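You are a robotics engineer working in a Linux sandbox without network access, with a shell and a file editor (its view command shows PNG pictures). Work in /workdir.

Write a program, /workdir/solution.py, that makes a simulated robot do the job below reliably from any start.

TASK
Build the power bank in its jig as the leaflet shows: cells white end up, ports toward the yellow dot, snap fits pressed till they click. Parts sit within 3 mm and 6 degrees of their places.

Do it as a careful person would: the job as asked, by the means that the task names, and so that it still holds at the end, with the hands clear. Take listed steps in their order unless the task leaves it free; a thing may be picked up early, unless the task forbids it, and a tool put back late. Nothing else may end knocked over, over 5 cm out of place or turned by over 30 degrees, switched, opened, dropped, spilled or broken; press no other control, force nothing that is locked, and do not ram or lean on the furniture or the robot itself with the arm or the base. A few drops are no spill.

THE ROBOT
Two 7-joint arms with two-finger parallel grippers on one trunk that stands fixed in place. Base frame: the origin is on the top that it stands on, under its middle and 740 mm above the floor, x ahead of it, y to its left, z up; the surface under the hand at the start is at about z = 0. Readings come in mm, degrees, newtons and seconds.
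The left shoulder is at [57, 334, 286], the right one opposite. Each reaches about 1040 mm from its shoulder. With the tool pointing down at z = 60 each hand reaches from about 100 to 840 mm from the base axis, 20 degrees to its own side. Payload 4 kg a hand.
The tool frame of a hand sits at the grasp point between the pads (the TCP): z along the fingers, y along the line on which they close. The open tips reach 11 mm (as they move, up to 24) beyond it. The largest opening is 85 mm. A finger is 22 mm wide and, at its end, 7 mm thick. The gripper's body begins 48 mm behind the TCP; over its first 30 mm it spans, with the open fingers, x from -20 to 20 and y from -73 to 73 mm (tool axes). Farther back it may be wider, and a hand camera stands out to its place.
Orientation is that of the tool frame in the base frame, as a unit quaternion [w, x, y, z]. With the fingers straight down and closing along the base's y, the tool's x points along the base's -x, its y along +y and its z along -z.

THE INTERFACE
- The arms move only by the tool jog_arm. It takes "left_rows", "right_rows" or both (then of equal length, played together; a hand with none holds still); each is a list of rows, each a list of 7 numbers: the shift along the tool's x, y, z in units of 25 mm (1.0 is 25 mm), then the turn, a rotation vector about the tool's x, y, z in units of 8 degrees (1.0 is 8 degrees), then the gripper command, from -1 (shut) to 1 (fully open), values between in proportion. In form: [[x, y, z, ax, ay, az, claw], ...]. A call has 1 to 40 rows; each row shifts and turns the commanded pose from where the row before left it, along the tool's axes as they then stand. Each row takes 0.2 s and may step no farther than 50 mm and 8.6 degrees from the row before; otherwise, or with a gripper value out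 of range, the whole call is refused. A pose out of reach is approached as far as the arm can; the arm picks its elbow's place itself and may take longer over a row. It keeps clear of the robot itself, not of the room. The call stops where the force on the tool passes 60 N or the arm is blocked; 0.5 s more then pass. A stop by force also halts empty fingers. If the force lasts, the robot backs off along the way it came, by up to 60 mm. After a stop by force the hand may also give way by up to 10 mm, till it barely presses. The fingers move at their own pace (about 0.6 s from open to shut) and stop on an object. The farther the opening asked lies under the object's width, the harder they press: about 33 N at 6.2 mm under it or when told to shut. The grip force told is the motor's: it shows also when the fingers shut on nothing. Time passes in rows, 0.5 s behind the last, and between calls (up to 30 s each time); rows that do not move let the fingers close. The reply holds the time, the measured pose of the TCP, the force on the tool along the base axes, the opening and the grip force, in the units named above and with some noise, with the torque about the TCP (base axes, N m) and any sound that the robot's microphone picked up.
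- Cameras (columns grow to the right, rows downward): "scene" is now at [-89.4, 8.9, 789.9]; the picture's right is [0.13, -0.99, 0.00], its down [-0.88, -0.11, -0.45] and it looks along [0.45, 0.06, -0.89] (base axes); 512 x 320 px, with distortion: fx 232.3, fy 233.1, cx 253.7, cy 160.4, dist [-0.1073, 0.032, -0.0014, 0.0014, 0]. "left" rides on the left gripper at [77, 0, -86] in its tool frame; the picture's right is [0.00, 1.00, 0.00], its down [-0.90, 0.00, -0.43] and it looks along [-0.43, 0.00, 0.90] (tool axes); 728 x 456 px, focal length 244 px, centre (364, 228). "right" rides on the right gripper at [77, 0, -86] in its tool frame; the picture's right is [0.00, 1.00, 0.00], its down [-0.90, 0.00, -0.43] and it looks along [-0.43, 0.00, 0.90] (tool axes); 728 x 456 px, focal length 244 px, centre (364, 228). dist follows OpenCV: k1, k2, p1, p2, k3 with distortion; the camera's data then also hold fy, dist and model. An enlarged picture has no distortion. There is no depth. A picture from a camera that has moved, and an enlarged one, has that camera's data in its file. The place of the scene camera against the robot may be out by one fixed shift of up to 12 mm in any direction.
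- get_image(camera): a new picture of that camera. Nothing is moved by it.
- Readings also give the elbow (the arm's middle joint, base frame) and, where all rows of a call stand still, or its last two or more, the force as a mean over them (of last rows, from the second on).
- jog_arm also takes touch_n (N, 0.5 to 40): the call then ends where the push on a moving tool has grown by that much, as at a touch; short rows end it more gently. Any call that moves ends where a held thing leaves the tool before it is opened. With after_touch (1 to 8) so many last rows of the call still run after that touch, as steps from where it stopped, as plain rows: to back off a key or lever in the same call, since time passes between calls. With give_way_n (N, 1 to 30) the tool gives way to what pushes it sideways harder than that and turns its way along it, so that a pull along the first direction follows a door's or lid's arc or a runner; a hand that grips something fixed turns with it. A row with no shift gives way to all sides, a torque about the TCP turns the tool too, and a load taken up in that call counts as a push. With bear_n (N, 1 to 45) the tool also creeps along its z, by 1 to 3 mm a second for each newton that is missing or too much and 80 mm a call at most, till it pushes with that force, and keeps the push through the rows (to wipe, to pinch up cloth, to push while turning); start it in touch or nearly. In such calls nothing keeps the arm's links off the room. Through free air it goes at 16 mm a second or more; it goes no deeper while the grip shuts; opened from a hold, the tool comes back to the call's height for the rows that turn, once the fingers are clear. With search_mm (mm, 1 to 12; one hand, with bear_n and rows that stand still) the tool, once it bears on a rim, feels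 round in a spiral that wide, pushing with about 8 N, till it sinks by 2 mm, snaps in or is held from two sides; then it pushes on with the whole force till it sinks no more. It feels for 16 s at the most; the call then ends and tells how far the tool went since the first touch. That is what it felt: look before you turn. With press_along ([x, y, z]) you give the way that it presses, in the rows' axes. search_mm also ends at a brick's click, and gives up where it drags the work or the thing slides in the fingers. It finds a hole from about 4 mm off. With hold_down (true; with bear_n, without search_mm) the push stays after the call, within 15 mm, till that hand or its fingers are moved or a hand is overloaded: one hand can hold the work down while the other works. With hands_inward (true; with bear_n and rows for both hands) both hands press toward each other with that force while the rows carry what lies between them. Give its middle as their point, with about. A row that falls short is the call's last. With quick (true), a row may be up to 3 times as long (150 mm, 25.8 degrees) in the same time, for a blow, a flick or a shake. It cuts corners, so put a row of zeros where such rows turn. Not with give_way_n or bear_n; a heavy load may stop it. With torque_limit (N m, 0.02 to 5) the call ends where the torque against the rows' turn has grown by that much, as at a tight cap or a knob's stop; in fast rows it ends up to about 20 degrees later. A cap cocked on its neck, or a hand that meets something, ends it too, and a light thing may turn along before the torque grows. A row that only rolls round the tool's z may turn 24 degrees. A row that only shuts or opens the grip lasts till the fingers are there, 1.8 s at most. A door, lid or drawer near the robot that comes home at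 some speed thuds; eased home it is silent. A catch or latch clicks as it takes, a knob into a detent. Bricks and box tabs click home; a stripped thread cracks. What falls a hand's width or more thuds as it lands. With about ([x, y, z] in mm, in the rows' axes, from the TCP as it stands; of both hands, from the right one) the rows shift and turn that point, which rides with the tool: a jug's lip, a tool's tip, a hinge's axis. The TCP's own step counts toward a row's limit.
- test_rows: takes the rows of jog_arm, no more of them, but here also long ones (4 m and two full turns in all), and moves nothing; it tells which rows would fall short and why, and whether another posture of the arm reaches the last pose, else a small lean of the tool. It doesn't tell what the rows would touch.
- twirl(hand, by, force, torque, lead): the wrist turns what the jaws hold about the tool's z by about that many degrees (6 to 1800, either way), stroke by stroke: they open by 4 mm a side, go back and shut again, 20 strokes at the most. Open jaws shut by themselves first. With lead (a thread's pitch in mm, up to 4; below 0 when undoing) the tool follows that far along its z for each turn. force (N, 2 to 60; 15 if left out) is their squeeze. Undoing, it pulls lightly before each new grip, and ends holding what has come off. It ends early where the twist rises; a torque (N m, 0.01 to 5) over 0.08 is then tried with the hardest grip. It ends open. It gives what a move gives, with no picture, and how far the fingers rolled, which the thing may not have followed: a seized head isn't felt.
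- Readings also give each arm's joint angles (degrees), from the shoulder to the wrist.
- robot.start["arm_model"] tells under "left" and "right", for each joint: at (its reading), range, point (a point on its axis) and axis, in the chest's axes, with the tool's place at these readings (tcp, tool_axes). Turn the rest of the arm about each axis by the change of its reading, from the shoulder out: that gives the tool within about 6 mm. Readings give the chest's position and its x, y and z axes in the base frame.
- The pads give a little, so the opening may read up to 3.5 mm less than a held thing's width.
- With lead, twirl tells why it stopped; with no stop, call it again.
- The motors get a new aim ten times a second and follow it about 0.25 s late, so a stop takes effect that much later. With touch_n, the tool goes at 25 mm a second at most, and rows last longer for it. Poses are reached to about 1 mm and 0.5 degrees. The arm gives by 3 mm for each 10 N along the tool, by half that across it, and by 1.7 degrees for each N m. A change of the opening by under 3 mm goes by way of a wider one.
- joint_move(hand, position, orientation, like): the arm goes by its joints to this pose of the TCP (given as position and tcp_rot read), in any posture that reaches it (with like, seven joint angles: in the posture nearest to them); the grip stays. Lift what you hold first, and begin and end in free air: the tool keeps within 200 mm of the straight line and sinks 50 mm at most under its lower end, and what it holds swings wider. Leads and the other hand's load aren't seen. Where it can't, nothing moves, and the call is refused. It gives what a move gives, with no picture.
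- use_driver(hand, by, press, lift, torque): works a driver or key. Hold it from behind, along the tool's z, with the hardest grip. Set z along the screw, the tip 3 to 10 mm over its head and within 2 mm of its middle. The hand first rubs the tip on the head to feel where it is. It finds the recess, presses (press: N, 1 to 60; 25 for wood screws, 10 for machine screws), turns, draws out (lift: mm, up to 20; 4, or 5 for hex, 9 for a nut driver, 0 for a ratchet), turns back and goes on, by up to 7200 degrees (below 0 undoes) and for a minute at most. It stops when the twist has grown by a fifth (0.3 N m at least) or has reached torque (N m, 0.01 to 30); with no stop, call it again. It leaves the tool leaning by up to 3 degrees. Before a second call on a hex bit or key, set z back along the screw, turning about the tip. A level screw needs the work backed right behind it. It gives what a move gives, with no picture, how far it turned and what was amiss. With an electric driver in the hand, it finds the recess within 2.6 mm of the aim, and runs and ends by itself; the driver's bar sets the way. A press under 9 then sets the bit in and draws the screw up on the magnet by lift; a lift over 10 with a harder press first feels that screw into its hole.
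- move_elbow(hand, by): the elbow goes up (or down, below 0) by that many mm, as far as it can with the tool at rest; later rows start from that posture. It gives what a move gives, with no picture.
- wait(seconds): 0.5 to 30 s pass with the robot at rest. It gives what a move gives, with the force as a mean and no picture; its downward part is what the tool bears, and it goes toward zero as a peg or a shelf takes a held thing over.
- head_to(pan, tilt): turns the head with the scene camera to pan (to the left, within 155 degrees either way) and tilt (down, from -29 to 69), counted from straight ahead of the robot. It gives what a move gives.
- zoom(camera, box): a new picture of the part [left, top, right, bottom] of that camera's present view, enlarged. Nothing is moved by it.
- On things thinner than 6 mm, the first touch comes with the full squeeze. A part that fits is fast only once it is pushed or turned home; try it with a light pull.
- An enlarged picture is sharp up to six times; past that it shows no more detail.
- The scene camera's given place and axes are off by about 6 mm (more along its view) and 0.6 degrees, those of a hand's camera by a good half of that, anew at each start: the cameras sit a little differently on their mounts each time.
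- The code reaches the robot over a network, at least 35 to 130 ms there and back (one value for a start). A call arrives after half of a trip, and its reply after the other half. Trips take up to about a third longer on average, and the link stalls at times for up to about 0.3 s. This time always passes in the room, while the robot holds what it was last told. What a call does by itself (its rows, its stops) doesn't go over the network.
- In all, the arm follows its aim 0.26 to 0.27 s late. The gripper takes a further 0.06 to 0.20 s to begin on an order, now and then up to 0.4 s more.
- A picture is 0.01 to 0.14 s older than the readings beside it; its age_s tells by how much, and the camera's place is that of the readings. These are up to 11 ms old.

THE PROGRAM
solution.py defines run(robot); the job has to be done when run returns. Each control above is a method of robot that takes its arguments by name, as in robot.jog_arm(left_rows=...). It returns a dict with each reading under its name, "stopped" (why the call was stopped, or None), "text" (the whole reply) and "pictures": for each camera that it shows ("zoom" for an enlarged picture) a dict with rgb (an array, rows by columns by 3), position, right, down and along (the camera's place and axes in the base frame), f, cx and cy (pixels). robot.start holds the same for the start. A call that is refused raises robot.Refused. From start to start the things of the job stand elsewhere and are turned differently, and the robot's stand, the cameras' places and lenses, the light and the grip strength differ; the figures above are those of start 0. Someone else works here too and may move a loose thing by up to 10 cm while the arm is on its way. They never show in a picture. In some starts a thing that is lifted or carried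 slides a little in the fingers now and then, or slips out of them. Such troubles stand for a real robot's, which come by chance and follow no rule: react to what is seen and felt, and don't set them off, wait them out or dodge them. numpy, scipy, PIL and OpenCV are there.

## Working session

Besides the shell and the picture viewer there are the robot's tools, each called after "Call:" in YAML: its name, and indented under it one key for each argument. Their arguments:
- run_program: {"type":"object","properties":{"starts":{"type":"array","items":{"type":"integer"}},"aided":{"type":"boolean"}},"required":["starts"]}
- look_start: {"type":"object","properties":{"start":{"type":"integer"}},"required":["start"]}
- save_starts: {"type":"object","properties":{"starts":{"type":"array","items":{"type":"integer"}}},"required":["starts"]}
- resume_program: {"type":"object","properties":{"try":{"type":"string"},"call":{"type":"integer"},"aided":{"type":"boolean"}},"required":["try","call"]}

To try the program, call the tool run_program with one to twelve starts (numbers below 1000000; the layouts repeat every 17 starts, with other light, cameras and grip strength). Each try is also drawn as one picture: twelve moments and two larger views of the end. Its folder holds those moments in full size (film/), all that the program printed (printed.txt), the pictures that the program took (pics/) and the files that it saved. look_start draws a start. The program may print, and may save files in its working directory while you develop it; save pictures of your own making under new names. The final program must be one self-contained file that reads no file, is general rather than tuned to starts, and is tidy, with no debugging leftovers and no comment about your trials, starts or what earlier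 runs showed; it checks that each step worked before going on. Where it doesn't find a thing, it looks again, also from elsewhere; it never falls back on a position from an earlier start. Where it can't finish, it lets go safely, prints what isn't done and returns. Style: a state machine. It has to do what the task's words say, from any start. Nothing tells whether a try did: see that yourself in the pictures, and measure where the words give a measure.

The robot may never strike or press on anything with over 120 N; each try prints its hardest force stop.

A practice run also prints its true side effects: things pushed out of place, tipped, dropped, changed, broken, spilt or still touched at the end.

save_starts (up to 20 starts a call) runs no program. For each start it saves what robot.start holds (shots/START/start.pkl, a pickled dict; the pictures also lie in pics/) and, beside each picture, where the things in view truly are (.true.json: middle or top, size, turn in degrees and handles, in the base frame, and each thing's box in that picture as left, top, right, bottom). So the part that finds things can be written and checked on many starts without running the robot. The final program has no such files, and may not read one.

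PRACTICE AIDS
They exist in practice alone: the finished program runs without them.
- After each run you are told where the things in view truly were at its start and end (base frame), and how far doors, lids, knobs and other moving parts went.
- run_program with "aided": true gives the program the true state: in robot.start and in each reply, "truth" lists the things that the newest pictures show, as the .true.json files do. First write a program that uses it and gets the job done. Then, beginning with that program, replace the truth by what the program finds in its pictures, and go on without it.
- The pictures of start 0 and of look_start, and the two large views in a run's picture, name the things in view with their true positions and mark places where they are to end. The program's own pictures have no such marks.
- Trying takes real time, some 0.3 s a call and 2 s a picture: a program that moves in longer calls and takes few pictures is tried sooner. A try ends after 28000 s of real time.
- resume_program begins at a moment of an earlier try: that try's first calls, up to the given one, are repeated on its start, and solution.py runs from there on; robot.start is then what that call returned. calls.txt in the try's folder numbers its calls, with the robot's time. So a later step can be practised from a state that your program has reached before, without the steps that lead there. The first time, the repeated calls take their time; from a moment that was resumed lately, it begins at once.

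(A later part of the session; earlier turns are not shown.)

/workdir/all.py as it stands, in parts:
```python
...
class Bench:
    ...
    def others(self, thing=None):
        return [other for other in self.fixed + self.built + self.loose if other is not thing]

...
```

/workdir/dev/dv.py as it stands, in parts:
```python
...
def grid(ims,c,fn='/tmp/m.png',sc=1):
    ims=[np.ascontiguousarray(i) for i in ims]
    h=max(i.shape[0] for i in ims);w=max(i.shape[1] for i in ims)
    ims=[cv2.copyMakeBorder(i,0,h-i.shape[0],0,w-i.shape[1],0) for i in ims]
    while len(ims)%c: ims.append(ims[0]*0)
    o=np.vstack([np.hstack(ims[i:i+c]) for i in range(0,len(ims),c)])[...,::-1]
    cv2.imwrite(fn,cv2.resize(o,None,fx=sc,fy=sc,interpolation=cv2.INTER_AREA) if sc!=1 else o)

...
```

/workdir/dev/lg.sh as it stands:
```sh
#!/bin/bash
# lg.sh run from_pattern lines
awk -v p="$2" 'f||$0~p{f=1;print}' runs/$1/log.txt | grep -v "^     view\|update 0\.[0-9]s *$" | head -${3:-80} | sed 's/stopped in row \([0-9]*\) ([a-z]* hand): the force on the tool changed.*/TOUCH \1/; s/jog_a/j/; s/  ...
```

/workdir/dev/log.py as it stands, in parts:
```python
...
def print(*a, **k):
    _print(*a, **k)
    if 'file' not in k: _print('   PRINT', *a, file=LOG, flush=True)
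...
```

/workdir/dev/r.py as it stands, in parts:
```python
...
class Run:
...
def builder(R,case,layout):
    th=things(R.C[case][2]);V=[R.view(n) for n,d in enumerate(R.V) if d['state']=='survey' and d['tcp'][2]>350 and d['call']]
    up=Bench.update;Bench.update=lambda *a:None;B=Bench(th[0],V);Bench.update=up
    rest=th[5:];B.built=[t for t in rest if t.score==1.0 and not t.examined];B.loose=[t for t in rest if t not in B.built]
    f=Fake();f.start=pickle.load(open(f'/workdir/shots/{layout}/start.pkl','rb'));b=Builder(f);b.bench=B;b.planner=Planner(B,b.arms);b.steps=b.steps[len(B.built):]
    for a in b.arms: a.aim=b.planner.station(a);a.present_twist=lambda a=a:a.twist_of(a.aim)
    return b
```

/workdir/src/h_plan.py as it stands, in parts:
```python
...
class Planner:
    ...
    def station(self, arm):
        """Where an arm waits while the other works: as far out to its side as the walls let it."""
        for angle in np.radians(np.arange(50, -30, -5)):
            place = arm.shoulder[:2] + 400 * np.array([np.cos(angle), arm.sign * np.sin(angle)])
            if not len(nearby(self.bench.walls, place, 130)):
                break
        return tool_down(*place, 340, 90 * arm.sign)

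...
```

```bash
cd /workdir; cat runs/021_start44/printed.txt | head -40; grep -n "PLAN" runs/021_start4[4-9]/log.txt runs/021_start50/log.txt runs/021_start42/log.txt | cut -c1-250; grep -n "^[A-Z]" runs/021_start44/log.txt | awk '{printf "%s %s %s %s| ", $1,$2,$3,$4} END {print ""}' | sed 's/real=[0-9]*//g' | cut -c1-5000
```

```text
CHOOSE: the left arm has no clear way
CHOOSE: the left arm has no clear way
CHOOSE: the left arm has no clear way
CHOOSE: the left arm has no clear way
CHOOSE: the left arm has no clear way
CHOOSE: the left arm has no clear way
CHOOSE: the left arm has no clear way
CHOOSE: the left arm has no clear way
CHOOSE: the left arm has no clear way
CHOOSE: the left arm has no clear way
CHOOSE: the left arm has no clear way
CHOOSE: the left arm has no clear way
CHOOSE: the left arm has no clear way
CHOOSE: the left arm has no clear way
CHOOSE: the left arm has no clear way
CHOOSE: the left arm has no clear way
CHOOSE: the left arm has no clear way
CHOOSE: the left arm has no clear way
CHOOSE: the left arm has no clear way
CHOOSE: the left arm has no clear way
CHOOSE: the left arm has no clear way
CHOOSE: the left arm has no clear way
CHOOSE: the left arm has no clear way
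CHOOSE: the left arm has no clear way
CHOOSE: the left arm has no clear way
CHOOSE: the left arm has no clear way
CHOOSE: the left arm has no clear way
CHOOSE: the left arm has no clear way
CHOOSE: the left arm has no clear way
CHOOSE: the left arm has no clear way
CHOOSE: the left arm has no clear way
CHOOSE: the left arm has no clear way
CHOOSE: the left arm has no clear way
CHOOSE: the left arm has no clear way
CHOOSE: the left arm has no clear way
CHOOSE: the left arm has no clear way
CHOOSE: the left arm has no clear way
CHOOSE: the left arm has no clear way
CHOOSE: the left arm has no clear way
CHOOSE: the left arm has no clear way
runs/021_start44/log.txt:1:PLAN {'torch lens': [0.5], 'button': [0.93], 'top cap': [0.4]}
runs/021_start45/log.txt:1:PLAN {'bottom cap': [('x', 85, 85)], 'black cell holder': [('x', 85, 85)], 'cell': [('y', 70, 70)], 'red cell holder': [('x', -85, 85)]}
runs/021_start46/log.txt:1:PLAN {'dust stopper': [0.97, None, 0.4], 'button': [0.4]}
runs/021_start47/log.txt:1:PLAN {'charge board': [0.5], 'torch reflector': [0.9], 'top cap': [('x', 85, 85)]}
runs/021_start48/log.txt:1:PLAN {'torch lens': [('y', 80, 60)], 'button': [('y', 80, 60)], 'dust stopper': [('y', 80, 60)], 'torch reflector': [('y', 80, 60)]}
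runs/021_start49/log.txt:1:PLAN {'red cell holder': [0.85], 'charge board': [('x', 85, 85)], 'top cap': [0.9]}
runs/021_start50/log.txt:1:PLAN {'bottom cap': [0.8], 'cell': [0.6], 'torch reflector': [0.4], 'torch lens': [1.0], 'dust stopper': [0.8]}
runs/021_start42/log.txt:1:PLAN {}
1:PLAN {'torch lens': [0.5],| 2:SURVEY bottom cap@17 t=0| 70:CHOOSE bottom cap@17 t=75| 73:CHOOSE bottom cap@17 t=106| 76:CHOOSE bottom cap@17 t=111| 79:CHOOSE bottom cap@17 t=115| 82:CHOOSE bottom cap@17 t=120| 85:CHOOSE bottom cap@17 t=124| 88:CHOOSE bottom cap@17 t=130| 91:CHOOSE bottom cap@17 t=134| 94:CHOOSE bottom cap@17 t=138| 97:CHOOSE bottom cap@17 t=142| 100:CHOOSE bottom cap@17 t=148| 103:CHOOSE bottom cap@17 t=154| 106:CHOOSE bottom cap@17 t=159| 109:CHOOSE bottom cap@17 t=165| 112:CHOOSE bottom cap@17 t=170| 115:CHOOSE bottom cap@17 t=176| 118:CHOOSE bottom cap@17 t=182| 121:CHOOSE bottom cap@17 t=188| 124:CHOOSE bottom cap@17 t=195| 127:CHOOSE bottom cap@17 t=200| 130:CHOOSE bottom cap@17 t=206| 133:CHOOSE bottom cap@17 t=213| 136:CHOOSE bottom cap@17 t=219| 139:CHOOSE bottom cap@17 t=225| 142:CHOOSE bottom cap@17 t=230| 145:CHOOSE bottom cap@17 t=235| 148:CHOOSE bottom cap@17 t=241| 151:CHOOSE bottom cap@17 t=246| 154:CHOOSE bottom cap@17 t=250| 157:CHOOSE bottom cap@17 t=255| 160:CHOOSE bottom cap@17 t=259| 163:CHOOSE bottom cap@17 t=262| 166:CHOOSE bottom cap@17 t=266| 169:CHOOSE bottom cap@17 t=270| 172:CHOOSE bottom cap@17 t=274| 175:CHOOSE bottom cap@17 t=277| 178:CHOOSE bottom cap@17 t=281| 181:CHOOSE bottom cap@17 t=284| 184:CHOOSE bottom cap@17 t=288| 187:CHOOSE bottom cap@17 t=292| 190:CHOOSE bottom cap@17 t=295| 193:CHOOSE bottom cap@17 t=299| 196:CHOOSE bottom cap@17 t=302| 199:CHOOSE bottom cap@17 t=306| 202:CHOOSE bottom cap@17 t=310| 205:CHOOSE bottom cap@17 t=313|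 208:CHOOSE bottom cap@17 t=316| 211:CHOOSE bottom cap@17 t=320| 214:CHOOSE bottom cap@17 t=323| 217:CHOOSE bottom cap@17 t=328| 220:CHOOSE bottom cap@17 t=333| 223:CHOOSE bottom cap@17 t=339| 226:CHOOSE bottom cap@17 t=345| 229:CHOOSE bottom cap@17 t=349| 232:CHOOSE bottom cap@17 t=353| 235:CHOOSE bottom cap@17 t=358| 238:CHOOSE bottom cap@17 t=363| 241:CHOOSE bottom cap@17 t=368| 244:CHOOSE bottom cap@17 t=372| 247:CHOOSE bottom cap@17 t=378| 250:CHOOSE bottom cap@17 t=382| 253:CHOOSE bottom cap@17 t=387| 256:CHOOSE bottom cap@17 t=392| 262:CHOOSE bottom cap@17 t=399| 268:CHOOSE bottom cap@17 t=405| 274:CHOOSE bottom cap@17 t=411| 280:CHOOSE bottom cap@17 t=417| 284:CHOOSE bottom cap@17 t=430| 289:EXAMINE bottom cap@17 t=443| 296:TAKE bottom cap@17 t=447| 303:CARRY bottom cap@17 t=457| 304:DETOUR bottom cap@17 t=457| 309:CHOOSE bottom cap@17 t=468| 312:EXAMINE bottom cap@17 t=471| 319:TAKE bottom cap@17 t=475| 326:CARRY bottom cap@17 t=485| 332:INSERT bottom cap@17 t=489| 340:PRESS bottom cap@17 t=501| 348:ADVANCE bottom cap@17 t=509| 349:CHOOSE black cell holder@16| 352:EXAMINE black cell holder@16| 359:TAKE black cell holder@16| 366:CARRY black cell holder@16| 373:INSERT black cell holder@16| 380:ADVANCE black cell holder@16| 381:CHOOSE cell@15 t=550 | 384:EXAMINE cell@15 t=557 | 391:TAKE cell@15 t=561 | 398:CARRY cell@15 t=571 | 404:INSERT cell@15 t=576 | 414:INSPECT cell@15 t=592 | 416:ADVANCE cell@15 t=593 | 417:CHOOSE cell@14 t=593 | 420:EXAMINE cell@14 t=600 | 430:TAKE cell@14 t=605 | 436:CARRY cell@14 t=614 | 443:INSERT cell@14 t=620 | 453:INSPECT cell@14 t=637 | 455:ADVANCE cell@14 t=638 | 456:CHOOSE cell@13 t=638 | 460:EXAMINE cell@13 t=645 | 467:TAKE cell@13 t=649 | 474:CARRY cell@13 t=659 | 479:SEARCH cell@13 t=665 | 483:CHOOSE cell@13 t=668 | 486:EXAMINE cell@13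 t=675 | 495:CHOOSE cell@13 t=684 | 499:EXAMINE cell@13 t=694 | 506:TAKE cell@13 t=699 | 513:CARRY cell@13 t=711 | 519:INSERT cell@13 t=716 | 526:INSPECT cell@13 t=731 | 528:ADVANCE cell@13 t=732 | 529:CHOOSE cell@12 t=732 | 533:EXAMINE cell@12 t=751 | 540:TAKE cell@12 t=755 | 547:CARRY cell@12 t=766 | 554:INSERT cell@12 t=772 | 562:INSPECT cell@12 t=788 | 564:ADVANCE cell@12 t=789 | 565:CHOOSE cell@11 t=789 | 568:EXAMINE cell@11 t=795 | 576:TAKE cell@11 t=806 | 583:CARRY cell@11 t=818 | 584:DETOUR cell@11 t=818 | 589:CHOOSE cell@11 t=828 | 593:EXAMINE cell@11 t=834 | 600:CHOOSE cell@11 t=839 | 604:EXAMINE cell@11 t=847 | 612:CHOOSE cell@11 t=852 | 615:EXAMINE cell@11 t=859 | 621:CHOOSE cell@11 t=865 | 624:EXAMINE cell@11 t=874 | 632:CHOOSE cell@11 t=879 | 635:EXAMINE cell@11 t=886 | 647:TAKE cell@11 t=893 | 654:CARRY cell@11 t=903 | 655:DETOUR cell@11 t=903 | 660:CHOOSE cell@11 t=916 | 664:EXAMINE cell@11 t=926 | 671:TAKE cell@11 t=933 | 678:CARRY cell@11 t=941 | 679:DETOUR cell@11 t=941 | 685:CHOOSE cell@11 t=960 | 688:EXAMINE cell@11 t=967 | 695:TAKE cell@11 t=974 | 702:CARRY cell@11 t=988 | 708:INSERT cell@11 t=991 | 718:INSPECT cell@11 t=1009 | 720:ADVANCE cell@11 t=1010 | 721:CHOOSE cell@10 t=1010 | 724:EXAMINE cell@10 t=1014 | 731:CHOOSE cell@10 t=1018 | 734:EXAMINE cell@10 t=1024 | 740:CHOOSE cell@10 t=1030 | 743:EXAMINE cell@10 t=1039 | 751:CHOOSE cell@10 t=1043 | 756:EXAMINE cell@10 t=1059 | 763:CHOOSE cell@10 t=1064 | 768:EXAMINE cell@10 t=1081 | 775:CHOOSE cell@10 t=1086 | 781:EXAMINE cell@10 t=1103 | 787:CHOOSE cell@10 t=1111 | 791:EXAMINE cell@10 t=1129 | 797:CHOOSE cell@10 t=1133 | 802:EXAMINE cell@10 t=1152 | 810:CHOOSE cell@10 t=1
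```

```bash
cd /workdir; sed -n '456,500p' runs/021_start44/log.txt | grep -v "^     view" | cut -c1-210; echo ......; sed -n '565,1000p' runs/021_start44/log.txt | grep -v "^     view\|^     #\|update [0-9.]*s *$" | sed 's/ real=.*//' | cut -c1-200 | head -120
```

```text
CHOOSE cell@13 t=638 real=1167 cpu=349
     #257 644.2 r jog_a n=10  [389.3  15.5 179.9] w 29.6 F [0.5 0.7 0.4]   ('E', [246.0, -214.0, 642.0], [33.0, 32.0, -20.0, 91.0, 12.0, 60.0, 11.0])
     #258 645.0 r joint n=0  [388.7  18.  180.3] w 29.6 F [-0.4  0.6 -0.4]   
   grasp right cell [346.6  35.3  33. ] yaw 0.0 tilt 0.0 lvl 0.0 s 0.79 tool [346.58  35.27  54.33] yaw -112 lean -0 open 30 w 18.3 detours 0 cost -3
EXAMINE cell@13 t=645 real=1181 cpu=352
   update 0.5s   
     #261 647.8 r jog_a n=3  [347.2  36.1 130.6] w 29.6 F [0.  0.4 0. ]   
   measure case 19 cell [346.6  35.3  33. ] yaw 0.0 tilt 0.0 lvl 0.0 s 0.79 -> cell [347.9  35.2  33. ] yaw 0.0 tilt 0.0 lvl 0.0 s 0.91 1.6s TRUE [348.0, 35.0, 33.0] yaw 136.0 tilt 0
   grasp right cell [347.9  35.2  33. ] yaw 0.0 tilt 0.0 lvl 0.0 s 0.91 tool [347.92  35.17  54.33] yaw -112 lean -0 open 30 w 18.3 detours 0 cost -50
TAKE cell@13 t=649 real=1190 cpu=354
     #264 651.5 r jog_a n=1  [347.4  36.2 130.9] w 29.6 F [ 0.5  0.1 -0.1]   
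     #265 652.4 r jog_a n=2  [347.7  35.8  98.1] w 29.6 F [ 0.7 -0.2  0.5]   
     #266 653.2 r joint n=0  [348.8  35.4  96.9] w 29.6 F [-0.2 -0.9 -0.1]   
     #267 656.8 r jog_a n=15 {'touch_n': 5} [347.5  35.3  53.8] w 29.6 F [ 0.   0.2 -0.7]   
     #268 658.2 r jog_a n=2  [347.5  35.4  53.9] w 18.5 F [-0.6 -0.3  1. ]   
     #269 659.3 r jog_a n=3 {'touch_n': 8} [348.9  34.4  67.8] w 18.5 F [-0.3  0.4 -0.8]   
CARRY cell@13 t=659 real=1198 cpu=354
     #271 662.1 r jog_a n=11  [ 341.3 -140.5  173.6] w 0.0 F [ 0.  -0.2  0.2] HEARD thud stopped in row 10 (right hand): the held thing left the tool; the commanded pose is now the measured one ('E', [174.0, -3
   PRINT CARRY: stopped in row 10 (right hand): the held thing left the tool; the commanded pose is now the measured one
     #272 663.3 r jog_a n=2  [ 341.4 -139.9  173.7] w 26.7 F [-0.1 -0.2  0.4]   
     #273 664.7 r jog_a n=4  [ 340.8 -140.2  214. ] w 26.7 F [-0.4 -0.3  0.1]   
SEARCH cell@13 t=665 real=1205 cpu=354
     #275 666.4 r jog_a n=5  [ 339.5 -208.1  199.8] w 26.7 F [-1.3  0.4  0. ]   
   update 2.9s   
CHOOSE cell@13 t=668 real=1212 cpu=357
     #279 675.4 r jog_a n=9  [440.8 -42.8 180.5] w 29.8 F [-0.2  0.  -0.6]   ('E', [261.0, -250.0, 644.0], [24.0, 31.0, -20.0, 91.0, 12.0, 60.0, 21.0])
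   grasp right cell [399.9 -26.4  33. ] yaw 0.0 tilt 0.0 lvl 0.0 s 0.76 tool [399.87 -26.44  54.33] yaw -112 lean -0 open 30 w 18.3 detours 0 cost 1
EXAMINE cell@13 t=675 real=1220 cpu=360
   update 4.8s  
      + cell [362.3 -16.3   9.1] yaw -160.5 tilt 90.0 lvl 0.0 s 0.58 TRUE [364.0, -16.0, 9.0] yaw 110.0 tilt 90 
     #282 682.0 r jog_a n=3  [400.2 -23.1 129.7] w 29.8 F [ 0.5  0.2 -0.4]   
     #283 682.8 r joint n=0  [400.4 -26.3 131.1] w 29.8 F [0.  0.6 0.2]   
   measure case 22 cell [399.9 -26.4  33. ] yaw 0.0 tilt 0.0 lvl 0.0 s 0.70 -> cell [409.5 -37.3   9.1] yaw 0.0 tilt 90.0 lvl 0.0 s 0.56 2.8s TRUE [411.0, -35.0, 19.0] yaw -119.0 tilt 69
   measure case 23 cell [362.3 -16.3   9.1] yaw -160.5 tilt 90.0 lvl 0.0 s 0.58 -> cell [363.8 -16.    9.1] yaw 0.0 tilt 90.0 lvl 0.0 s 0.74 2.3s TRUE [364.0, -16.0, 9.0] yaw 110.0 tilt 90
CHOOSE cell@13 t=684 real=1240 cpu=368
     #287 693.5 r jog_a n=10  [ 448.6 -246.9  183.5] w 29.8 F [ 0.5 -0.1  0.8]   ('E', [206.0, -321.0, 680.0], [6.0, 20.0, -7.0, 106.0, 3.0, 53.0, 8.0])
     #288 694.2 r joint n=0  [ 449.6 -246.1  180.5] w 29.8 F [-1.  -0.5 -0.3]   
   grasp right cell [ 432.1 -204.    33. ] yaw 0.0 tilt 0.0 lvl 0.0 s 0.79 tool [ 432.14 -203.98   54.33] yaw -158 lean -0 open 30 w 18.3 detours 0 cost 6
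EXAMINE cell@13 t=694 real=1251 cpu=371
......
CHOOSE cell@11 t=789
   grasp right cell [409.5 -37.3   9.1] yaw 0.0 tilt 90.0 lvl 0.0 s 0.80 tool [409.49 -37.35  25.04] yaw -202 lean -0 open 30 w 18.3 detours 2 cost 398
EXAMINE cell@11 t=795
   measure case 31 cell [409.5 -37.3   9.1] yaw 0.0 tilt 90.0 lvl 0.0 s 0.80 -> cell [413.4 -34.7  13.4] yaw 168.0 tilt 90.0 lvl 4.2 s 0.49 3.2s TRUE [411.0, -35.0, 19.0] yaw -119.0 tilt 69
   measure case 32 cell [363.8 -16.    9.1] yaw 0.0 tilt 90.0 lvl 0.0 s 0.58 -> cell [364.  -16.5   9.1] yaw 0.0 tilt 90.0 lvl 0.0 s 0.62 2.3s TRUE [364.0, -16.0, 9.0] yaw 110.0 tilt 90
   grasp right cell [413.4 -34.7  13.4] yaw 168.0 tilt 90.0 lvl 4.2 s 0.80 tool [413.35 -34.74  29.74] yaw -192 lean -0 open 30 w 18.3 detours 2 cost 396
TAKE cell@11 t=806
CARRY cell@11 t=818
DETOUR cell@11 t=818
CHOOSE cell@11 t=828
   grasp right cell [340.   75.    9.1] yaw -102.0 tilt 90.0 lvl 0.0 s 0.80 tool [335.98  56.09  24.77] yaw -102 lean 50 open 30 w 18.3 detours 1 cost 208
EXAMINE cell@11 t=834
   measure case 34 cell [340.   75.    9.1] yaw -102.0 tilt 90.0 lvl 0.0 s 0.80 -> cell [337.2  70.4   9.1] yaw 0.0 tilt 90.0 lvl 0.0 s 0.71 2.3s TRUE [337.0, 70.0, 9.0] yaw -14.0 tilt 90
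CHOOSE cell@11 t=839
   grasp right cell [337.2  70.4   9.1] yaw 0.0 tilt 90.0 lvl 0.0 s 0.80 tool [337.24  70.37  25.04] yaw -103 lean -0 open 30 w 18.3 detours 2 cost 390
EXAMINE cell@11 t=847
      + cell [365.1 -15.6   9.1] yaw 21.0 tilt 90.0 lvl 0.0 s 0.62 TRUE [364.0, -16.0, 9.0] yaw 110.0 tilt 90 
      - cell [364.  -16.5   9.1] yaw 0.0 tilt 90.0 lvl 0.0 s 0.58
   measure case 36 cell [337.2  70.4   9.1] yaw 0.0 tilt 90.0 lvl 0.0 s 0.80 -> cell [337.5  70.1   9.1] yaw 0.0 tilt 90.0 lvl 0.0 s 0.75 2.5s TRUE [337.0, 70.0, 9.0] yaw -14.0 tilt 90
CHOOSE cell@11 t=852
   grasp right cell [337.5  70.1   9.1] yaw 0.0 tilt 90.0 lvl 0.0 s 0.80 tool [337.5   70.05  17.92] yaw -193 lean -0 open 78 w 66.0 detours 2 cost 399
EXAMINE cell@11 t=859
   measure case 38 cell [337.5  70.1   9.1] yaw 0.0 tilt 90.0 lvl 0.0 s 0.80 -> cell [337.7  69.2   9.1] yaw 0.0 tilt 90.0 lvl 0.0 s 0.70 1.7s TRUE [337.0, 70.0, 9.0] yaw -14.0 tilt 90
CHOOSE cell@11 t=865
   grasp right cell [337.7  69.2   9.1] yaw 0.0 tilt 90.0 lvl 0.0 s 0.80 tool [337.74  69.18  17.92] yaw -13 lean -0 open 78 w 66.0 detours 2 cost 399
EXAMINE cell@11 t=874
      + dust stopper [290.1   3.    7. ] yaw 0.0 tilt 0.0 lvl 0.0 s 0.81 
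      - dust stopper [290.    0.    4.6] yaw -16.2 tilt 90.0 lvl 0.0 s 0.70
   measure case 40 cell [337.7  69.2   9.1] yaw 0.0 tilt 90.0 lvl 0.0 s 0.80 -> cell [336.7  69.9   9.1] yaw 0.0 tilt 90.0 lvl 0.0 s 0.70 1.9s TRUE [337.0, 70.0, 9.0] yaw -14.0 tilt 90
CHOOSE cell@11 t=879
   grasp right cell [365.1 -15.6   9.1] yaw 21.0 tilt 90.0 lvl 0.0 s 0.62 tool [365.1  -15.62  25.04] yaw -159 lean -0 open 30 w 18.3 detours 2 cost 407
EXAMINE cell@11 t=886
      + cell [363.  -16.    9.1] yaw -160.5 tilt 90.0 lvl 0.0 s 0.66 TRUE [364.0, -16.0, 9.0] yaw 110.0 tilt 90
      + dust stopper [294.8  -0.1   7.9] yaw -104.0 tilt 90.0 lvl 0.0 s 0.82 
      - cell [365.1 -15.6   9.1] yaw 21.0 tilt 90.0 lvl 0.0 s 0.62
      - dust stopper [290.1   3.    7. ] yaw 0.0 tilt 0.0 lvl 0.0 s 0.70
   measure case 42 cell [363.  -16.    9.1] yaw -160.5 tilt 90.0 lvl 0.0 s 0.66 -> cell [364.2 -16.1   9.1] yaw -90.8 tilt 90.0 lvl 0.0 s 0.70 3.8s TRUE [364.0, -16.0, 9.0] yaw 110.0 tilt 90
   grasp right cell [364.2 -16.1   9.1] yaw -90.8 tilt 90.0 lvl 0.0 s 0.80 tool [364.21 -16.07  25.04] yaw -160 lean -0 open 30 w 18.3 detours 2 cost 356
TAKE cell@11 t=893
CARRY cell@11 t=903
DETOUR cell@11 t=903
CHOOSE cell@11 t=916
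   grasp right cell [390.   25.    9.1] yaw -0.8 tilt 90.0 lvl 0.0 s 0.80 tool [383.32  43.14  24.77] yaw -250 lean 50 open 30 w 18.3 detours 1 cost 260
EXAMINE cell@11 t=926
   measure case 44 cell [390.   25.    9.1] yaw -0.8 tilt 90.0 lvl 0.0 s 0.80 -> cell [390.2  23.7   9.1] yaw -179.6 tilt 90.0 lvl 0.0 s 0.81 1.6s TRUE [390.0, 24.0, 9.0] yaw -160.0 tilt 90
   grasp right cell [390.2  23.7   9.1] yaw -179.6 tilt 90.0 lvl 0.0 s 0.81 tool [383.42  41.84  24.77] yaw -249 lean 50 open 30 w 18.3 detours 1 cost 221
TAKE cell@11 t=933
CARRY cell@11 t=941
DETOUR cell@11 t=941
CHOOSE cell@11 t=960
   grasp right cell [340.  -0.  33.] yaw -60.0 tilt 0.0 lvl 0.0 s 0.80 tool [340.     0.    54.34] yaw -105 lean -0 open 30 w 18.3 detours 0 cost -1
EXAMINE cell@11 t=967
   measure case 46 cell [340.  -0.  33.] yaw -60.0 tilt 0.0 lvl 0.0 s 0.80 -> cell [340.8   0.6  33. ] yaw 0.0 tilt 0.0 lvl 0.0 s 0.94 2.6s TRUE [341.0, 0.0, 33.0] yaw 39.0 tilt 0
   grasp right cell [340.8   0.6  33. ] yaw 0.0 tilt 0.0 lvl 0.0 s 0.94 tool [340.8    0.62  54.33] yaw -112 lean -0 open 30 w 18.3 detours 0 cost -50
TAKE cell@11 t=974
CARRY cell@11 t=988
   truly off [-0.75 -0.02 -0.11] from grip [-0.91  0.24 -0.3 ] tilt 0
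   held case 47 cell moved [-0.13  0.26 -0.19] [-0.   -0.32 -0.  ] support 0.98 n 122 2.4s
   goal [ 380.08 -139.26   27.  ] tool z 81.01
INSERT cell@11 t=991
INSPECT cell@11 t=1009
ADVANCE cell@11 t=1010
CHOOSE cell@10 t=1010
   grasp right cell [336.7  69.9   9.1] yaw 0.0 tilt 90.0 lvl 0.0 s 0.80 tool [336.67  69.87  25.04] yaw -104 lean -0 open 30 w 18.3 detours 2 cost 390
EXAMINE cell@10 t=1014
   measure case 49 cell [336.7  69.9   9.1] yaw 0.0 tilt 90.0 lvl 0.0 s 0.80 -> cell [337.5  70.1   9.1] yaw 0.0 tilt 90.0 lvl 0.0 s 0.81 1.5s TRUE [337.0, 70.0, 9.0] yaw -14.0 tilt 90
CHOOSE cell@10 t=1018
   grasp right cell [337.5  70.1   9.1] yaw 0.0 tilt 90.0 lvl 0.0 s 0.81 tool [337.47  70.06  17.92] yaw -193 lean -0 open 78 w 66.0 detours 2 cost 398
EXAMINE cell@10 t=1024
   measure case 51 cell [337.5  70.1   9.1] yaw 0.0 tilt 90.0 lvl 0.0 s 0.81 -> cell [337.9  69.3   9.1] yaw 0.0 tilt 90.0 lvl 0.0 s 0.70 1.8s TRUE [337.0, 70.0, 9.0] yaw -14.0 tilt 90
CHOOSE cell@10 t=1030
   grasp right cell [337.9  69.3   9.1] yaw 0.0 tilt 90.0 lvl 0.0 s 0.80 tool [337.85  69.34  17.92] yaw -13 lean -0 open 78 w 66.0 detours 2 cost 399
EXAMINE cell@10 t=1039
      + dust stopper [290.3   3.    7. ] yaw -4.0 tilt 0.0 lvl 0.0 s 0.82 
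      - dust stopper [294.8  -0.1   7.9] yaw -104.0 tilt 90.0 lvl 0.0 s 0.70
   measure case 53 cell [337.9  69.3   9.1] yaw 0.0 tilt 90.0 lvl 0.0 s 0.80 -> cell [336.8  69.9   9.1] yaw 0.0 tilt 90.0 lvl 0.0 s 0.71 2.1s TRUE [337.0, 70.0, 9.0] yaw -14.0 tilt 90
CHOOSE cell@10 t=1043
   grasp right cell [336.8  69.9   9.1] yaw 0.0 tilt 90.0 lvl 0.0 s 0.80 tool [336.76  69.92  17.92] yaw -13 lean -0 open 78 w 66.0 detours 2 cost 429
EXAMINE cell@10 t=1059
   measure case 55 cell [336.8  69.9   9.1] yaw 0.0 tilt 90.0 lvl 0.0 s 0.80 -> cell [336.7  70.    9.1] yaw 0.0 tilt 90.0 lvl 0.0 s 0.71 2.1s TRUE [337.0, 70.0, 9.0] yaw -14.0 tilt 90
CHOOSE cell@10 t=1064
   grasp right cell [336.7  70.    9.1] yaw 0.0 tilt 90.0 lvl 0.0 s 0.80 tool [336.82  70.27  27.05] yaw -103 lean 15 open 30 w 18.3 detours 2 cost 432
EXAMINE cell@10 t=1081
   measure case 57 cell [336.7  70.    9.1] yaw 0.0 tilt 90.0 lvl 0.0 s 0.80 -> cell [337.4  70.1   9.1] yaw 0.0 tilt 90.0 lvl 0.0 s 0.68 1.7s TRUE [337.0, 70.0, 9.0] yaw -14.0 tilt 90
CHOOSE cell@10 t=1086
   grasp right cell [337.4  70.1   9.1] yaw 0.0 tilt 90.0 lvl 0.0 s 0.80 tool [337.28  69.75  27.05] yaw -103 lean -15 open 30 w 18.3 detours 2 cost 432
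EXAMINE cell@10 t=1103
   measure case 59 cell [337.4  70.1   9.1] yaw 0.0 tilt 90.0 lvl 0.0 s 0.80 -> cell [337.5  70.3   9.1] yaw 0.0 tilt 90.0 lvl 0.0 s 0.84 1.5s TRUE [337.0, 70.0, 9.0] yaw -14.0 tilt 90
CHOOSE cell@10 t=1111
   grasp right cell [337.5  70.3   9.1] yaw 0.0 tilt 90.0 lvl 0.0 s 0.84 tool [339.65  69.78  20.18] yaw -193 lean 15 open 78 w 66.0 detours 2 cost 433
EXAMINE cell@10 t=1129
   measure case 61 cell [337.5  70.3   9.1] yaw 0.0 tilt 90.0 lvl 0.0 s 0.84 -> cell [337.7  69.3   9.1] yaw 0.0 tilt 90.0 lvl 0.0 s 0.70 1.9s TRUE [337.0, 70.0, 9.0] yaw -14.0 tilt 90
CHOOSE cell@10 t=1133
   grasp right cell [337.7  69.3   9.1] yaw 0.0 tilt 90.0 lvl 0.0 s 0.80 tool [339.83  68.76  20.18] yaw -13 lean -15 open 78 w 66.0 detours 2 cost 435
EXAMINE cell@10 t=1152
      + dust stopper [289.5   3.8   7. ] yaw -8.0 tilt 0.0 lvl 0.0 s 0.75 
      - dust stopper [290.3   3.    7. ] yaw -4.0 tilt 0.0 lvl 0.0 s 0.70
   measure case 63 cell [337.7  69.3   9.1] yaw 0.0 tilt 90.0 lvl 0.0 s 0.80 -> cell [336.4  69.9   9.1] yaw 0.0 tilt 90.0 lvl 0.0 s 0.69 1.5s TRUE [337.0, 70.0, 9.0] yaw -14.0 tilt 90
CHOOSE cell@10 t=1157
   grasp right cell [336.4  69.9   9.1] yaw 0.0 tilt 90.0 lvl 0.0 s 0.80 tool [334.3   70.46  20.18] yaw -194 lean -15 open 78 w 66.0 detours 2 cost 437
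EXAMINE cell@10 t=1174
      + dust stopper [292.    0.2   4.6] yaw -12.0 tilt 90.0 lvl 0.0 s 0.76 
      - dust stopper [289.5   3.8   7. ] yaw -8.0 tilt 0.0 lvl 0.0 s 0.70
   measure case 65 cell [336.4  69.9   9.1] yaw 0.0 tilt 90.0 lvl 0.0 s 0.80 -> cell [338.   69.3   9.1] yaw 0.0 tilt 90.0 lvl 0.0 s 0.71 1.5s TRUE [337.0, 70.0, 9.0] yaw -14.0 tilt 90
CHOOSE cell@10 t=1180
   grasp right cell [338.   69.3   9.1] yaw 0.0 tilt 90.0 lvl 0.0 s 0.80 tool [335.92  69.78  20.18] yaw -13 lean 15 open 78 w 66.0 detours 2 cost 437
EXAMINE cell@10 t=1198
   measure case 67 cell [338.   69.3   9.1] yaw 0.0 tilt 90.0 lvl 0.0 s 0.80 -> cell [336.9  69.8   9.1] yaw 0.0 tilt 90.0 lvl 0.0 s 0.68 2.0s TRUE [337.0, 70.0, 9.0] yaw -14.0 tilt 90
CHOOSE cell@10 t=1203
   grasp right cell [336.9  69.8   9.1] yaw 0.0 tilt 90.0 lvl 0.0 s 0.80 tool [333.91  70.48  21.12] yaw -194 lean 30 open 78 w 66.0 detours 2 cost 452
EXAMINE cell@10 t=1222
   measure case 69 cell [336.9  69.8   9.1] yaw 0.0 tilt 90.0 lvl 0.0 s 0.80 -> cell [337.5  69.5   9.1] yaw 0.0 tilt 90.0 lvl 0.0 s 0.70 2.5s TRUE [337.0, 70.0, 9.0] yaw -14.0 tilt 90
CHOOSE cell@10 t=1226
   grasp right cell [337.5  69.5   9.1] yaw 0.0 tilt 90.0 lvl 0.0 s 0.80 tool [334.49  70.19  21.12] yaw -13 lean -30 open 78 w 66.0 detours 2 cost 452
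EXAMINE cell@10 t=1248
   measure case 71 cell [337.5  69.5   9.1] yaw 0.0 tilt 90.0 lvl 0.0 s 0.80 -> cell [336.7  69.9   9.1] yaw 0.0 tilt 90.0 lvl 0.0 s 0.69 1.6s TRUE [337.0, 70.0, 9.0] yaw -14.0 tilt 90
CHOOSE cell@10 t=1252
   grasp right cell [336.7  69.9   9.1] yaw 0.0 tilt 90.0 lvl 0.0 s 0.80 tool [335.04  63.47  27.27] yaw -104 lean 30 open 30 w 18.3 detours 2 cost 452
EXAMINE cell@10 t=1269
   measure case 73 cell [336.7  69.9   9.1] yaw 0.0 tilt 90.0 lvl 0.0 s 0.80 -> cell [337.6  70.6   9.1] yaw 0.0 tilt 90.0 lvl 0.0 s 0.70 1.9s TRUE [337.0, 70.0, 9.0] yaw -14.0 tilt 90
```

```bash
cd /workdir; for s in 42 46 49 47 48 45; do echo "== $s"; grep -v "no clear way" runs/021_start$s/printed.txt | head -12 | cut -c1-200; done; echo; grep -n "PRINT TAKE" runs/021_start46/log.txt; awk '/PRINT TAKE/{print NR}' runs/021_start46/log.txt | head -1 | while read n; do sed -n "$((n-22)),$((n+25))p" runs/021_start46/log.txt | grep -v "^     view" | cut -c1-190; done
```

```text
== 42
DETOUR: stopped in row 19 (right hand): the held thing left the tool; the commanded pose is now the measured one
The torch reflector is not where it was seen.
The power bank is built.
== 46
TAKE: the fingers did not shut on the top cap
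CARRY: DEV drop
CARRY: DEV drop
The power bank is built.
== 49
INSERT: the bottom cap stops 3.0 mm short of its seat
CARRY: DEV drop
CARRY: DEV drop
CARRY: DEV drop
The power bank is built.
== 47
CARRY: DEV drop
CARRY: DEV drop
Traceback (most recent call last):
  File "solution.py", line 2251, in run
    try: Builder(robot).run()
         ~~~~~~~~~~~~~~~~~~^^
  File "solution.py", line 1736, in run
    state = getattr(self, state.value)()
== 48
Traceback (most recent call last):
  File "solution.py", line 2251, in run
    try: Builder(robot).run()
         ~~~~~~~~~~~~~~~~~~^^
  File "solution.py", line 1736, in run
    state = getattr(self, state.value)()
  File "solution.py", line 2239, in new
    r = old(self); g = self.grasp
== 45
CHOOSE: the left arm fell short by 149 mm and 11 degrees
Traceback (most recent call last):
  File "solution.py", line 2251, in run
    try: Builder(robot).run()
         ~~~~~~~~~~~~~~~~~~^^
  File "solution.py", line 1736, in run
    state = getattr(self, state.value)()
  File "solution.py", line 2239, in new

554:   PRINT TAKE: the fingers did not shut on the top cap
     #392 650.6 r jog_a n=2  [280.2  30.2 100.1] w 37.2 F [-0.8  0.3 -0.8]   
     #393 651.8 r jog_a n=3  [279.9  29.5 143.7] w 37.2 F [ 0.7  0.4 -0.2]   
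ADVANCE sleeve@6 t=652 real=1193 cpu=155
CHOOSE top cap@5 t=652 real=1193 cpu=155
     #395 656.3 r jog_a n=18  [ 333.1 -106.   124.2] w 40.1 F [-0.2 -0.7 -0.2]   ('E', [256.0, -315.0, 660.0], [7.0, 29.0, -44.0, 118.0, 28.0, 44.0, 112.0])
     #396 657.9 r move_ n=0  [ 333.  -105.9  124.2] w 40.1 F [-0.4 -0.4  0.3]   ('E', [213.0, -269.0, 674.0], [23.0, 23.0, -21.0, 119.0, 13.0, 40.0, 128.0])
   grasp right top cap [ 334.  -150.9    5. ] yaw 180.0 tilt 0.0 lvl 0.0 s 0.97 tool [ 334.   -150.87   27.8 ] yaw -0 lean -0 open 40 w 27.9 detours 0 cost 7
EXAMINE top cap@5 t=658 real=1199 cpu=155
   update 1.4s  
      + dust stopper [ 321.8 -302.2    7. ] yaw 16.0 tilt 0.0 lvl 0.0 s 0.82 
      - dust stopper [ 322.9 -302.9    7. ] yaw 8.0 tilt 0.0 lvl 0.0 s 0.70
     #399 661.5 r jog_a n=3  [ 333.2 -151.5   73.4] w 40.1 F [-0.2 -0.8 -0.3]   
   measure case 47 top cap [ 334.  -150.9    5. ] yaw 180.0 tilt 0.0 lvl 0.0 s 0.97 -> top cap [ 333.5 -150.1    5. ] yaw 179.8 tilt 0.0 lvl 0.0 s 0.93 4.6s TRUE [334.0, -150.0, 5.0] yaw 0.0
   grasp right top cap [ 333.5 -150.1    5. ] yaw 179.8 tilt 0.0 lvl 0.0 s 0.93 tool [ 333.51 -150.12   27.8 ] yaw -0 lean -0 open 40 w 27.9 detours 0 cost -31
TAKE top cap@5 t=662 real=1212 cpu=161
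     #402 667.4 r jog_a n=1  [ 333.3 -150.1   73.9] w 40.1 F [0.6 0.1 0. ]   
     #403 668.4 r jog_a n=2  [ 333.4 -150.4   40.6] w 40.1 F [-0.1  0.4  0.4]   
     #404 669.9 r jog_a n=5 {'touch_n': 5} [ 333.6 -150.2   27.9] w 40.1 F [-1.1 -0.1 -0.7]   
     #405 671.3 r jog_a n=2  [ 333.6 -150.2   27.9] w 0.0 F [-0.3  0.   0.2]   
     #406 672.6 r jog_a n=2  [ 333.6 -150.2   27.9] w 40.2 F [ 0.6 -1.1 -0.9]   
   PRINT TAKE: the fingers did not shut on the top cap
     #407 674.0 r jog_a n=4 {'touch_n': 8} [ 334.  -150.6   48. ] w 40.2 F [-0.4  0.   0. ]   
CHOOSE top cap@5 t=674 real=1222 cpu=161
SEARCH top cap@5 t=674 real=1222 cpu=161
     #409 677.8 r jog_a n=15  [ 333.4 -220.6  200.5] w 40.2 F [ 0.5  0.1 -0.4]   ('E', [108.0, -321.0, 704.0], [17.0, 6.0, -5.0, 122.0, 0.0, 52.0, 68.0])
   update 3.3s  
      + top cap [ 277.  -228.4    5. ] yaw -157.5 tilt 0.0 lvl 0.0 s 0.96 
CHOOSE top cap@5 t=679 real=1232 cpu=163
     #413 684.3 r jog_a n=11  [ 337.6 -251.9  124.2] w 40.2 F [ 0.1 -0.2 -0.2]   ('E', [162.0, -288.0, 694.0], [23.0, 15.0, 9.0, 130.0, -4.0, 35.0, 12.0])
   grasp right top cap [ 277.  -228.4    5. ] yaw -157.5 tilt 0.0 lvl 0.0 s 0.96 tool [ 321.36 -210.02   27.8 ] yaw -158 lean -0 open 40 w 27.9 detours 0 cost 41
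EXAMINE top cap@5 t=684 real=1237 cpu=164
   update 2.2s   
     #416 688.3 r jog_a n=3  [ 321.7 -211.7   73.8] w 40.2 F [ 0.8  0.  -0.1]   
   measure case 50 top cap [ 277.  -228.4    5. ] yaw -157.5 tilt 0.0 lvl 0.0 s 0.96 -> top cap [ 276.5 -228.9    5. ] yaw -157.4 tilt 0.0 lvl 0.0 s 0.91 8.5s TRUE [276.0, -229.0, 5.0] yaw 2
   grasp right top cap [ 276.5 -228.9    5. ] yaw -157.4 tilt 0.0 lvl 0.0 s 0.91 tool [ 320.79 -210.43   27.8 ] yaw -157 lean -0 open 40 w 27.9 detours 0 cost 4
TAKE top cap@5 t=689 real=1255 cpu=169
     #419 693.4 r jog_a n=1  [ 321.9 -210.5   74.5] w 40.2 F [ 0.3 -0.9 -0.1]   
     #420 694.4 r jog_a n=2  [ 320.  -211.    42.1] w 40.2 F [-0.6 -0.5 -0.7]   
     #421 695.2 r joint n=0  [ 320.6 -210.5   41.1] w 40.2 F [-0.3  0.3 -0.2]   
     #422 696.8 r jog_a n=5 {'touch_n': 5} [ 320.4 -210.9   28. ] w 40.2 F [-0.3 -0.7 -0.4]   
     #423 697.9 r jog_a n=2  [ 320.4 -210.9   27.9] w 27.5 F [-0.4  0.2  1.1]   
     #424 699.1 r jog_a n=3 {'touch_n': 8} [ 321.6 -210.    41.9] w 27.5 F [ 0.1  0.1 -0.4]   
CARRY top cap@5 t=699 real=1264 cpu=169
```

```bash
cd /workdir; awk '/PRINT INSERT/{print NR}' runs/021_start49/log.txt | head -1 | while read n; do sed -n "$((n-28)),$((n+30))p" runs/021_start49/log.txt | grep -v "^     view" | sed 's/stopped in row \([0-9]*\) ([a-z]* hand): the force on the tool changed.*/TOUCH \1/' | cut -c1-170; done; echo; dev/lg.sh 021_start42 "^INSERT red" 22
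```

```text
   grasp right bottom cap [97.9 52.   7. ] yaw 109.5 tilt 0.0 lvl 0.0 s 0.90 tool [88.05 79.83 27.33] yaw -70 lean -15 open 40 w 28.0 detours 0 cost 76
EXAMINE bottom cap@17 t=110 real=235 cpu=36
   update 3.3s   
     #48 113.1 r jog_a n=3  [83.7 90.2 75.4] w 40.8 F [-0.3 -0.3 -0.2]   
   measure case 5 bottom cap [97.9 52.   7. ] yaw 109.5 tilt 0.0 lvl 0.0 s 0.90 -> bottom cap [98. 53.  7.] yaw 108.9 tilt 0.0 lvl 0.0 s 0.87 9.7s TRUE [98.0, 52.0, 7.0] 
   grasp right bottom cap [98. 53.  7.] yaw 108.9 tilt 0.0 lvl 0.0 s 0.87 tool [88.48 80.96 27.33] yaw -71 lean -15 open 40 w 28.0 detours 0 cost 8
TAKE bottom cap@17 t=114 real=257 cpu=40
     #51 118.3 r jog_a n=1  [85.1 92.2 75.8] w 40.8 F [-0.2 -0.6  1.2]   
     #52 119.4 r jog_a n=2  [86.5 84.5 43.2] w 40.8 F [ 0.1  0.4 -0.4]   
     #53 121.2 r jog_a n=6 {'touch_n': 5} [88.4 81.2 27.2] w 40.8 F [ 0.4 -0.8  0.7]   
     #54 122.7 r jog_a n=2  [88.3 81.1 27.2] w 27.7 F [ 1.1 -0.7  1.2]   
     #55 123.9 r jog_a n=3 {'touch_n': 8} [88.7 81.3 40.9] w 27.7 F [0.2 0.  0.2]   
CARRY bottom cap@17 t=124 real=268 cpu=40
     #57 128.2 r jog_a n=16  [381.   59.3  62.3] w 27.7 F [-1.1 -0.4  0.6]   ('E', [312.0, -110.0, 543.0], [43.0, 53.0, -24.0, 78.0, 28.0, 69.0, 15.0])
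   truly off [ 0.21 -0.06 -0.81] from grip [-0.23  0.24  0.33] tilt 0
   held case 6 bottom cap moved [-0.42  0.19  1.18] [ 0.   -0.12 -0.26] support 0.93 n 254 10.0s
   goal [379.88  30.07  12.  ] tool z 40.22
INSERT bottom cap@17 t=129 real=290 cpu=44
     #60 133.7 r jog_a n=1  [380.5  60.   62.6] w 27.7 F [-0.9  0.3 -0.8]   
     #61 134.7 r joint n=0  [379.1  60.1  62.5] w 27.7 F [-0.7  0.8  0.1]   
     #62 136.0 r jog_a n=3 {'touch_n': 4} [378.5  60.4  48. ] w 27.7 F [ 0.7 -0.3 -0.4]   
     #63 136.8 r joint n=0  [379.9  60.8  48.1] w 27.7 F [-0.3 -0.3 -0.2]   
     #64 139.0 r jog_a n=11 {'touch_n': 3} [379.7  60.5  43.4] w 27.7 F [ 0.  -0.9  1.4]  TOUCH 8
     #65 141.2 r jog_a n=8 {'bear_n': 7, 'give_way_n': 1} [379.7  59.8  43. ] w 27.7 F [-0.1  1.   5.9]   
     #66 142.1 r joint n=0  [379.8  59.8  43.2] w 27.7 F [0.1 0.7 0.3]   
   PRINT INSERT: the bottom cap stops 3.0 mm short of its seat
     #67 143.6 r jog_a n=4 {'touch_n': 8} [379.8  60.5  58.4] w 27.7 F [0.2 0.4 0.2]   
CARRY bottom cap@17 t=144 real=311 cpu=44
     #69 145.6 r jog_a n=6  [379.8  61.3  60.1] w 27.7 F [-0.7  0.6 -0.5]   
     #70 146.5 r joint n=0  [379.9  60.3  62.3] w 27.7 F [-0.2  0.9  0.8]   
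   truly off [ 0.99 -0.13 -0.51] from grip [ 0.56 -0.16  1.69] tilt 0
   held case 7 bottom cap moved [-0.51 -0.    2.07] [-0.    0.32  0.06] support 0.92 n 254 2.5s
   goal [379.88  30.07  12.  ] tool z 42.07
INSERT bottom cap@17 t=148 real=323 cpu=47
     #73 150.9 r jog_a n=1  [379.9  61.5  63.1] w 27.7 F [-0.8  0.  -0.6]   
     #74 152.2 r jog_a n=3 {'touch_n': 4} [378.7  62.1  50.2] w 27.7 F [ 0.4  0.3 -0.2]   
     #75 153.1 r joint n=0  [380.   62.   49.5] w 27.7 F [ 0.3  0.6 -0.7]   
     #76 154.7 r jog_a n=12 {'touch_n': 3} [379.9  61.3  47. ] w 27.7 F [-1.1  0.3  0.4]  TOUCH 5
     #77 156.9 r jog_a n=8 {'bear_n': 7, 'give_way_n': 1} [379.5  60.3  43.1] w 27.7 F [1.2 1.  5.7]   
     #78 157.8 r joint n=0  [379.5  60.2  43.2] w 27.7 F [ 0.3 -0.3  1.2]   
     #79 159.0 r jog_a n=2  [379.4  60.2  43.2] w 37.6 F [-0.4  0.7  0. ]   
     #80 159.9 r jog_a n=1  [379.8  59.2  57.1] w 37.6 F [-0.6 -0.2  0.2]   
PRESS bottom cap@17 t=160 real=341 cpu=47
     #81 161.3 r jog_a n=2  [379.9  59.4  57.4] w 0.0 F [0.2 0.2 0.1]   
     #82 162.4 r jog_a n=2  [380.2  30.2  51.8] w 0.0 F [-0.3  0.4  0. ]   
     #83 164.2 r jog_a n=7 {'touch_n': 2} [380.1  29.8  47.3] w 0.0 F [0.  0.2 0.5]  TOUCH 6
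     #84 166.1 r jog_a n=6 {'bear_n': 24, 'give_way_n': 1} [380.5  29.7  45.4] w 0.0 F [-0.7 -1.1 22.1] HEARD snap  
     #85 167.0 r joint n=0  [380.1  29.6  52. ] w 0.0 F [ 1.   0.1 -0.4]   
   press home z 45.80 ['snap']
ADVANCE bottom cap@17 t=167 real=352 cpu=47
CHOOSE black cell holder@16 t=167 real=352 cpu=47
     #87 170.6 r jog_a n=7  [336.3  95.3 139. ] w 34.9 F [0.3 0.2 0.3]   ('E', [313.0, -184.0, 589.0], [31.0, 45.0, -45.0, 87.0, 34.0, 63.0, 35.0])
     #88 172.7 r move_ n=0  [336.5  95.4 139.2] w 34.9 F [-0.4  0.3 -0.5]   ('E', [221.0, -139.0, 621.0], [51.0, 37.0, -9.0, 88.0, 7.0, 56.0, 57.0])
   grasp right black cell holder [297.4  73.2  12.5] yaw 120.0 tilt 0.0 lvl 0.0 s 0.91 tool [297.44  73.21  27.11] yaw -60 lean -0 open 35 w 22.9 detours 0 cost -9
EXAMINE black cell holder@16 t=173 real=361 cpu=48

INSERT red cell holder@9 t=526
 #298 528.4 l j n=1 [380.4 -19.4 138.2] w 22.9 F [-0.1 0.1 0.5] 
 #299 529.6 l j n=3 {'t': 4} [380.4 -19.1 123.7] w 22.9 F [-0.9 0.4 0.3] 
 #300 532.9 l j n=15 {'t': 3} [380.4 -19.6 110.8] w 22.9 F [-0.1 -1. 1. ] TOUCH 14
 #301 534.3 l j n=2 [380.4 -19.3 110.5] w 32.2 F [-0.4 0.5 0. ] 
 #302 535.3 l j n=2 [380. -19. 132.7] w 32.6 F [ 1. -0.3 -0.3] 
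PRESS red cell holder@9 t=535
 #303 536.7 l j n=2 [380.1 -19.1 132.5] w 0.0 F [-0.1 -0.5 -0.4] 
 #304 537.5 l j n=1 [380.3 -19.2 127. ] w 0.0 F [-0.8 -0.5 0.3] 
 #305 539.6 l j n=7 {'t': 2} [380.3 -19.4 120.6] w 0.0 F [-0.4 0.1 0.1] TOUCH 7
 #306 541.4 l j n=6 {'bear_n': 40} [380.5 -19.7 120.4] w 0.0 F [-3.6 4. 39.4] 
 #307 542.3 l joint n=0 [380.5 -19.4 127.7] w 0.0 F [0.4 0.7 0.1] 
 press home z 120.90 []
ADVANCE red cell holder@9 t=542
CHOOSE charge board@8 t=542
 #309 545.7 l j n=12 [ 155.5 -199.2 128.1] w 18.9 F [-0.2 0.3 0.2] ('E', [197.0, 71.0, 589.0], [63.0, 44.0, -30.0, 81.0, 23.0, 61.0, 34.0])
 grasp left charge board [ 170.2 -252. 6.5] yaw 49.5 s 0.98 tool [ 190.36 -228.47 28.27] yaw 50 lean -0 open 19 w 7.0 detours 0 cost 33
EXAMINE charge board@8 t=546
 #312 548.7 l j n=3 [ 190.6 -227.6 76.7] w 18.9 F [-1.2 0.4 0.1] 
 measure case 38 charge board [ 170.2 -252. 6.5] yaw 49.5 s 0.98 -> charge board [ 171.7 -253. 6.5] yaw 50.2 s 0.92 8.1s TRUE [172.0, -253.0, 7.0] yaw -130.0 ti
 grasp left charge board [ 171.7 -253. 6.5] yaw 50.2 s 0.92 tool [ 191.49 -229.14 28.27] yaw 50 lean -0 open 19 w 7.0 detours 0 cost -4
TAKE charge board@8 t=550
```

```bash
cd /workdir; sed -n '60,76p' runs/021_start44/log.txt | cut -c1-220; ls shots | tr '\n' ' '; cat > dev/x.py <<'E'
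from r import *
R=Run('021_start44')
n=[i for i,c in enumerate(R.C) if c[0]=='update'][3]
b=builder(R,n,44);B=b.bench
for a in b.arms: print(a.side,b.planner.station(a)[:3,3])
import matplotlib;matplotlib.use('Agg');import matplotlib.pyplot as plt
plt.figure(figsize=(12,7));w=B.walls[B.walls[:,2]==0];plt.plot(-w[:,1],w[:,0],'k.')
for t in B.others(): s=t.surface;plt.plot(-s[:,1],s[:,0],'.',ms=1)
for a in b.arms: p=b.planner.station(a)[:3,3];plt.plot(-p[1],p[0],'r*')
plt.axis('equal');plt.grid();plt.savefig('/tmp/m.png',dpi=80)
E
timeout 200 python3 dev/x.py
```

```text
      - dust stopper [ 252.1 -434.6    7. ] yaw -4.0 tilt 0.0 lvl 0.0 s 0.56
      - dust stopper [ 268.4 -431.3    7. ] yaw 80.0 tilt 0.0 lvl 0.0 s 0.56
   update 18.2s  
      + charge board [ 354.7 -353.6    6.5] yaw 84.0 tilt 0.0 lvl 0.0 s 0.96
      + stopper stand [ 324.8 -323.2    5. ] yaw 90.0 tilt 0.0 lvl 0.0 s 0.91
      + board rest [ 254.7 -386.3    6. ] yaw 90.0 tilt 0.0 lvl 0.0 s 0.86
      + torch lens [ 270.  -277.5    4.5] yaw 0.0 tilt 0.0 lvl 0.0 s 0.95
      + torch reflector [ 218.9 -294.3    5.5] yaw 0.0 tilt 0.0 lvl 0.0 s 0.70 
      - board rest [ 254.9 -385.3    6. ] yaw 88.5 tilt 0.0 lvl 0.0 s 0.58
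      - torch lens [ 350.9 -388.9    4.5] yaw 0.0 tilt 0.0 lvl 0.0 s 0.51
CHOOSE bottom cap@17 t=75 real=243 cpu=44
   PRINT CHOOSE: the left arm has no clear way
     #43 106.0 l jog_a n=2 {'touch_n': 8} [440.7 267.8 368.8] w 85.1 F [-0.2 -0.2 -0.2]   
CHOOSE bottom cap@17 t=106 real=284 cpu=50
   PRINT CHOOSE: the left arm has no clear way
     #44 110.8 l jog_a n=2 {'touch_n': 8} [439.7 268.  375.3] w 85.1 F [ 0.  -0.5 -0.6]   
CHOOSE bottom cap@17 t=111 real=293 cpu=54
0 1 10 11 12 13 14 15 16 2 3 4 42 44 45 46 47 48 49 5 50 6 7 8 9 left [314.02 640.52 340.  ]
right [ 314.02 -640.32  340.  ]Traceback (most recent call last):
  File "/workdir/dev/x.py", line 6, in <module>
    import matplotlib;matplotlib.use('Agg');import matplotlib.pyplot as plt
    ^^^^^^^^^^^^^^^^^
ModuleNotFoundError: No module named 'matplotlib'
```

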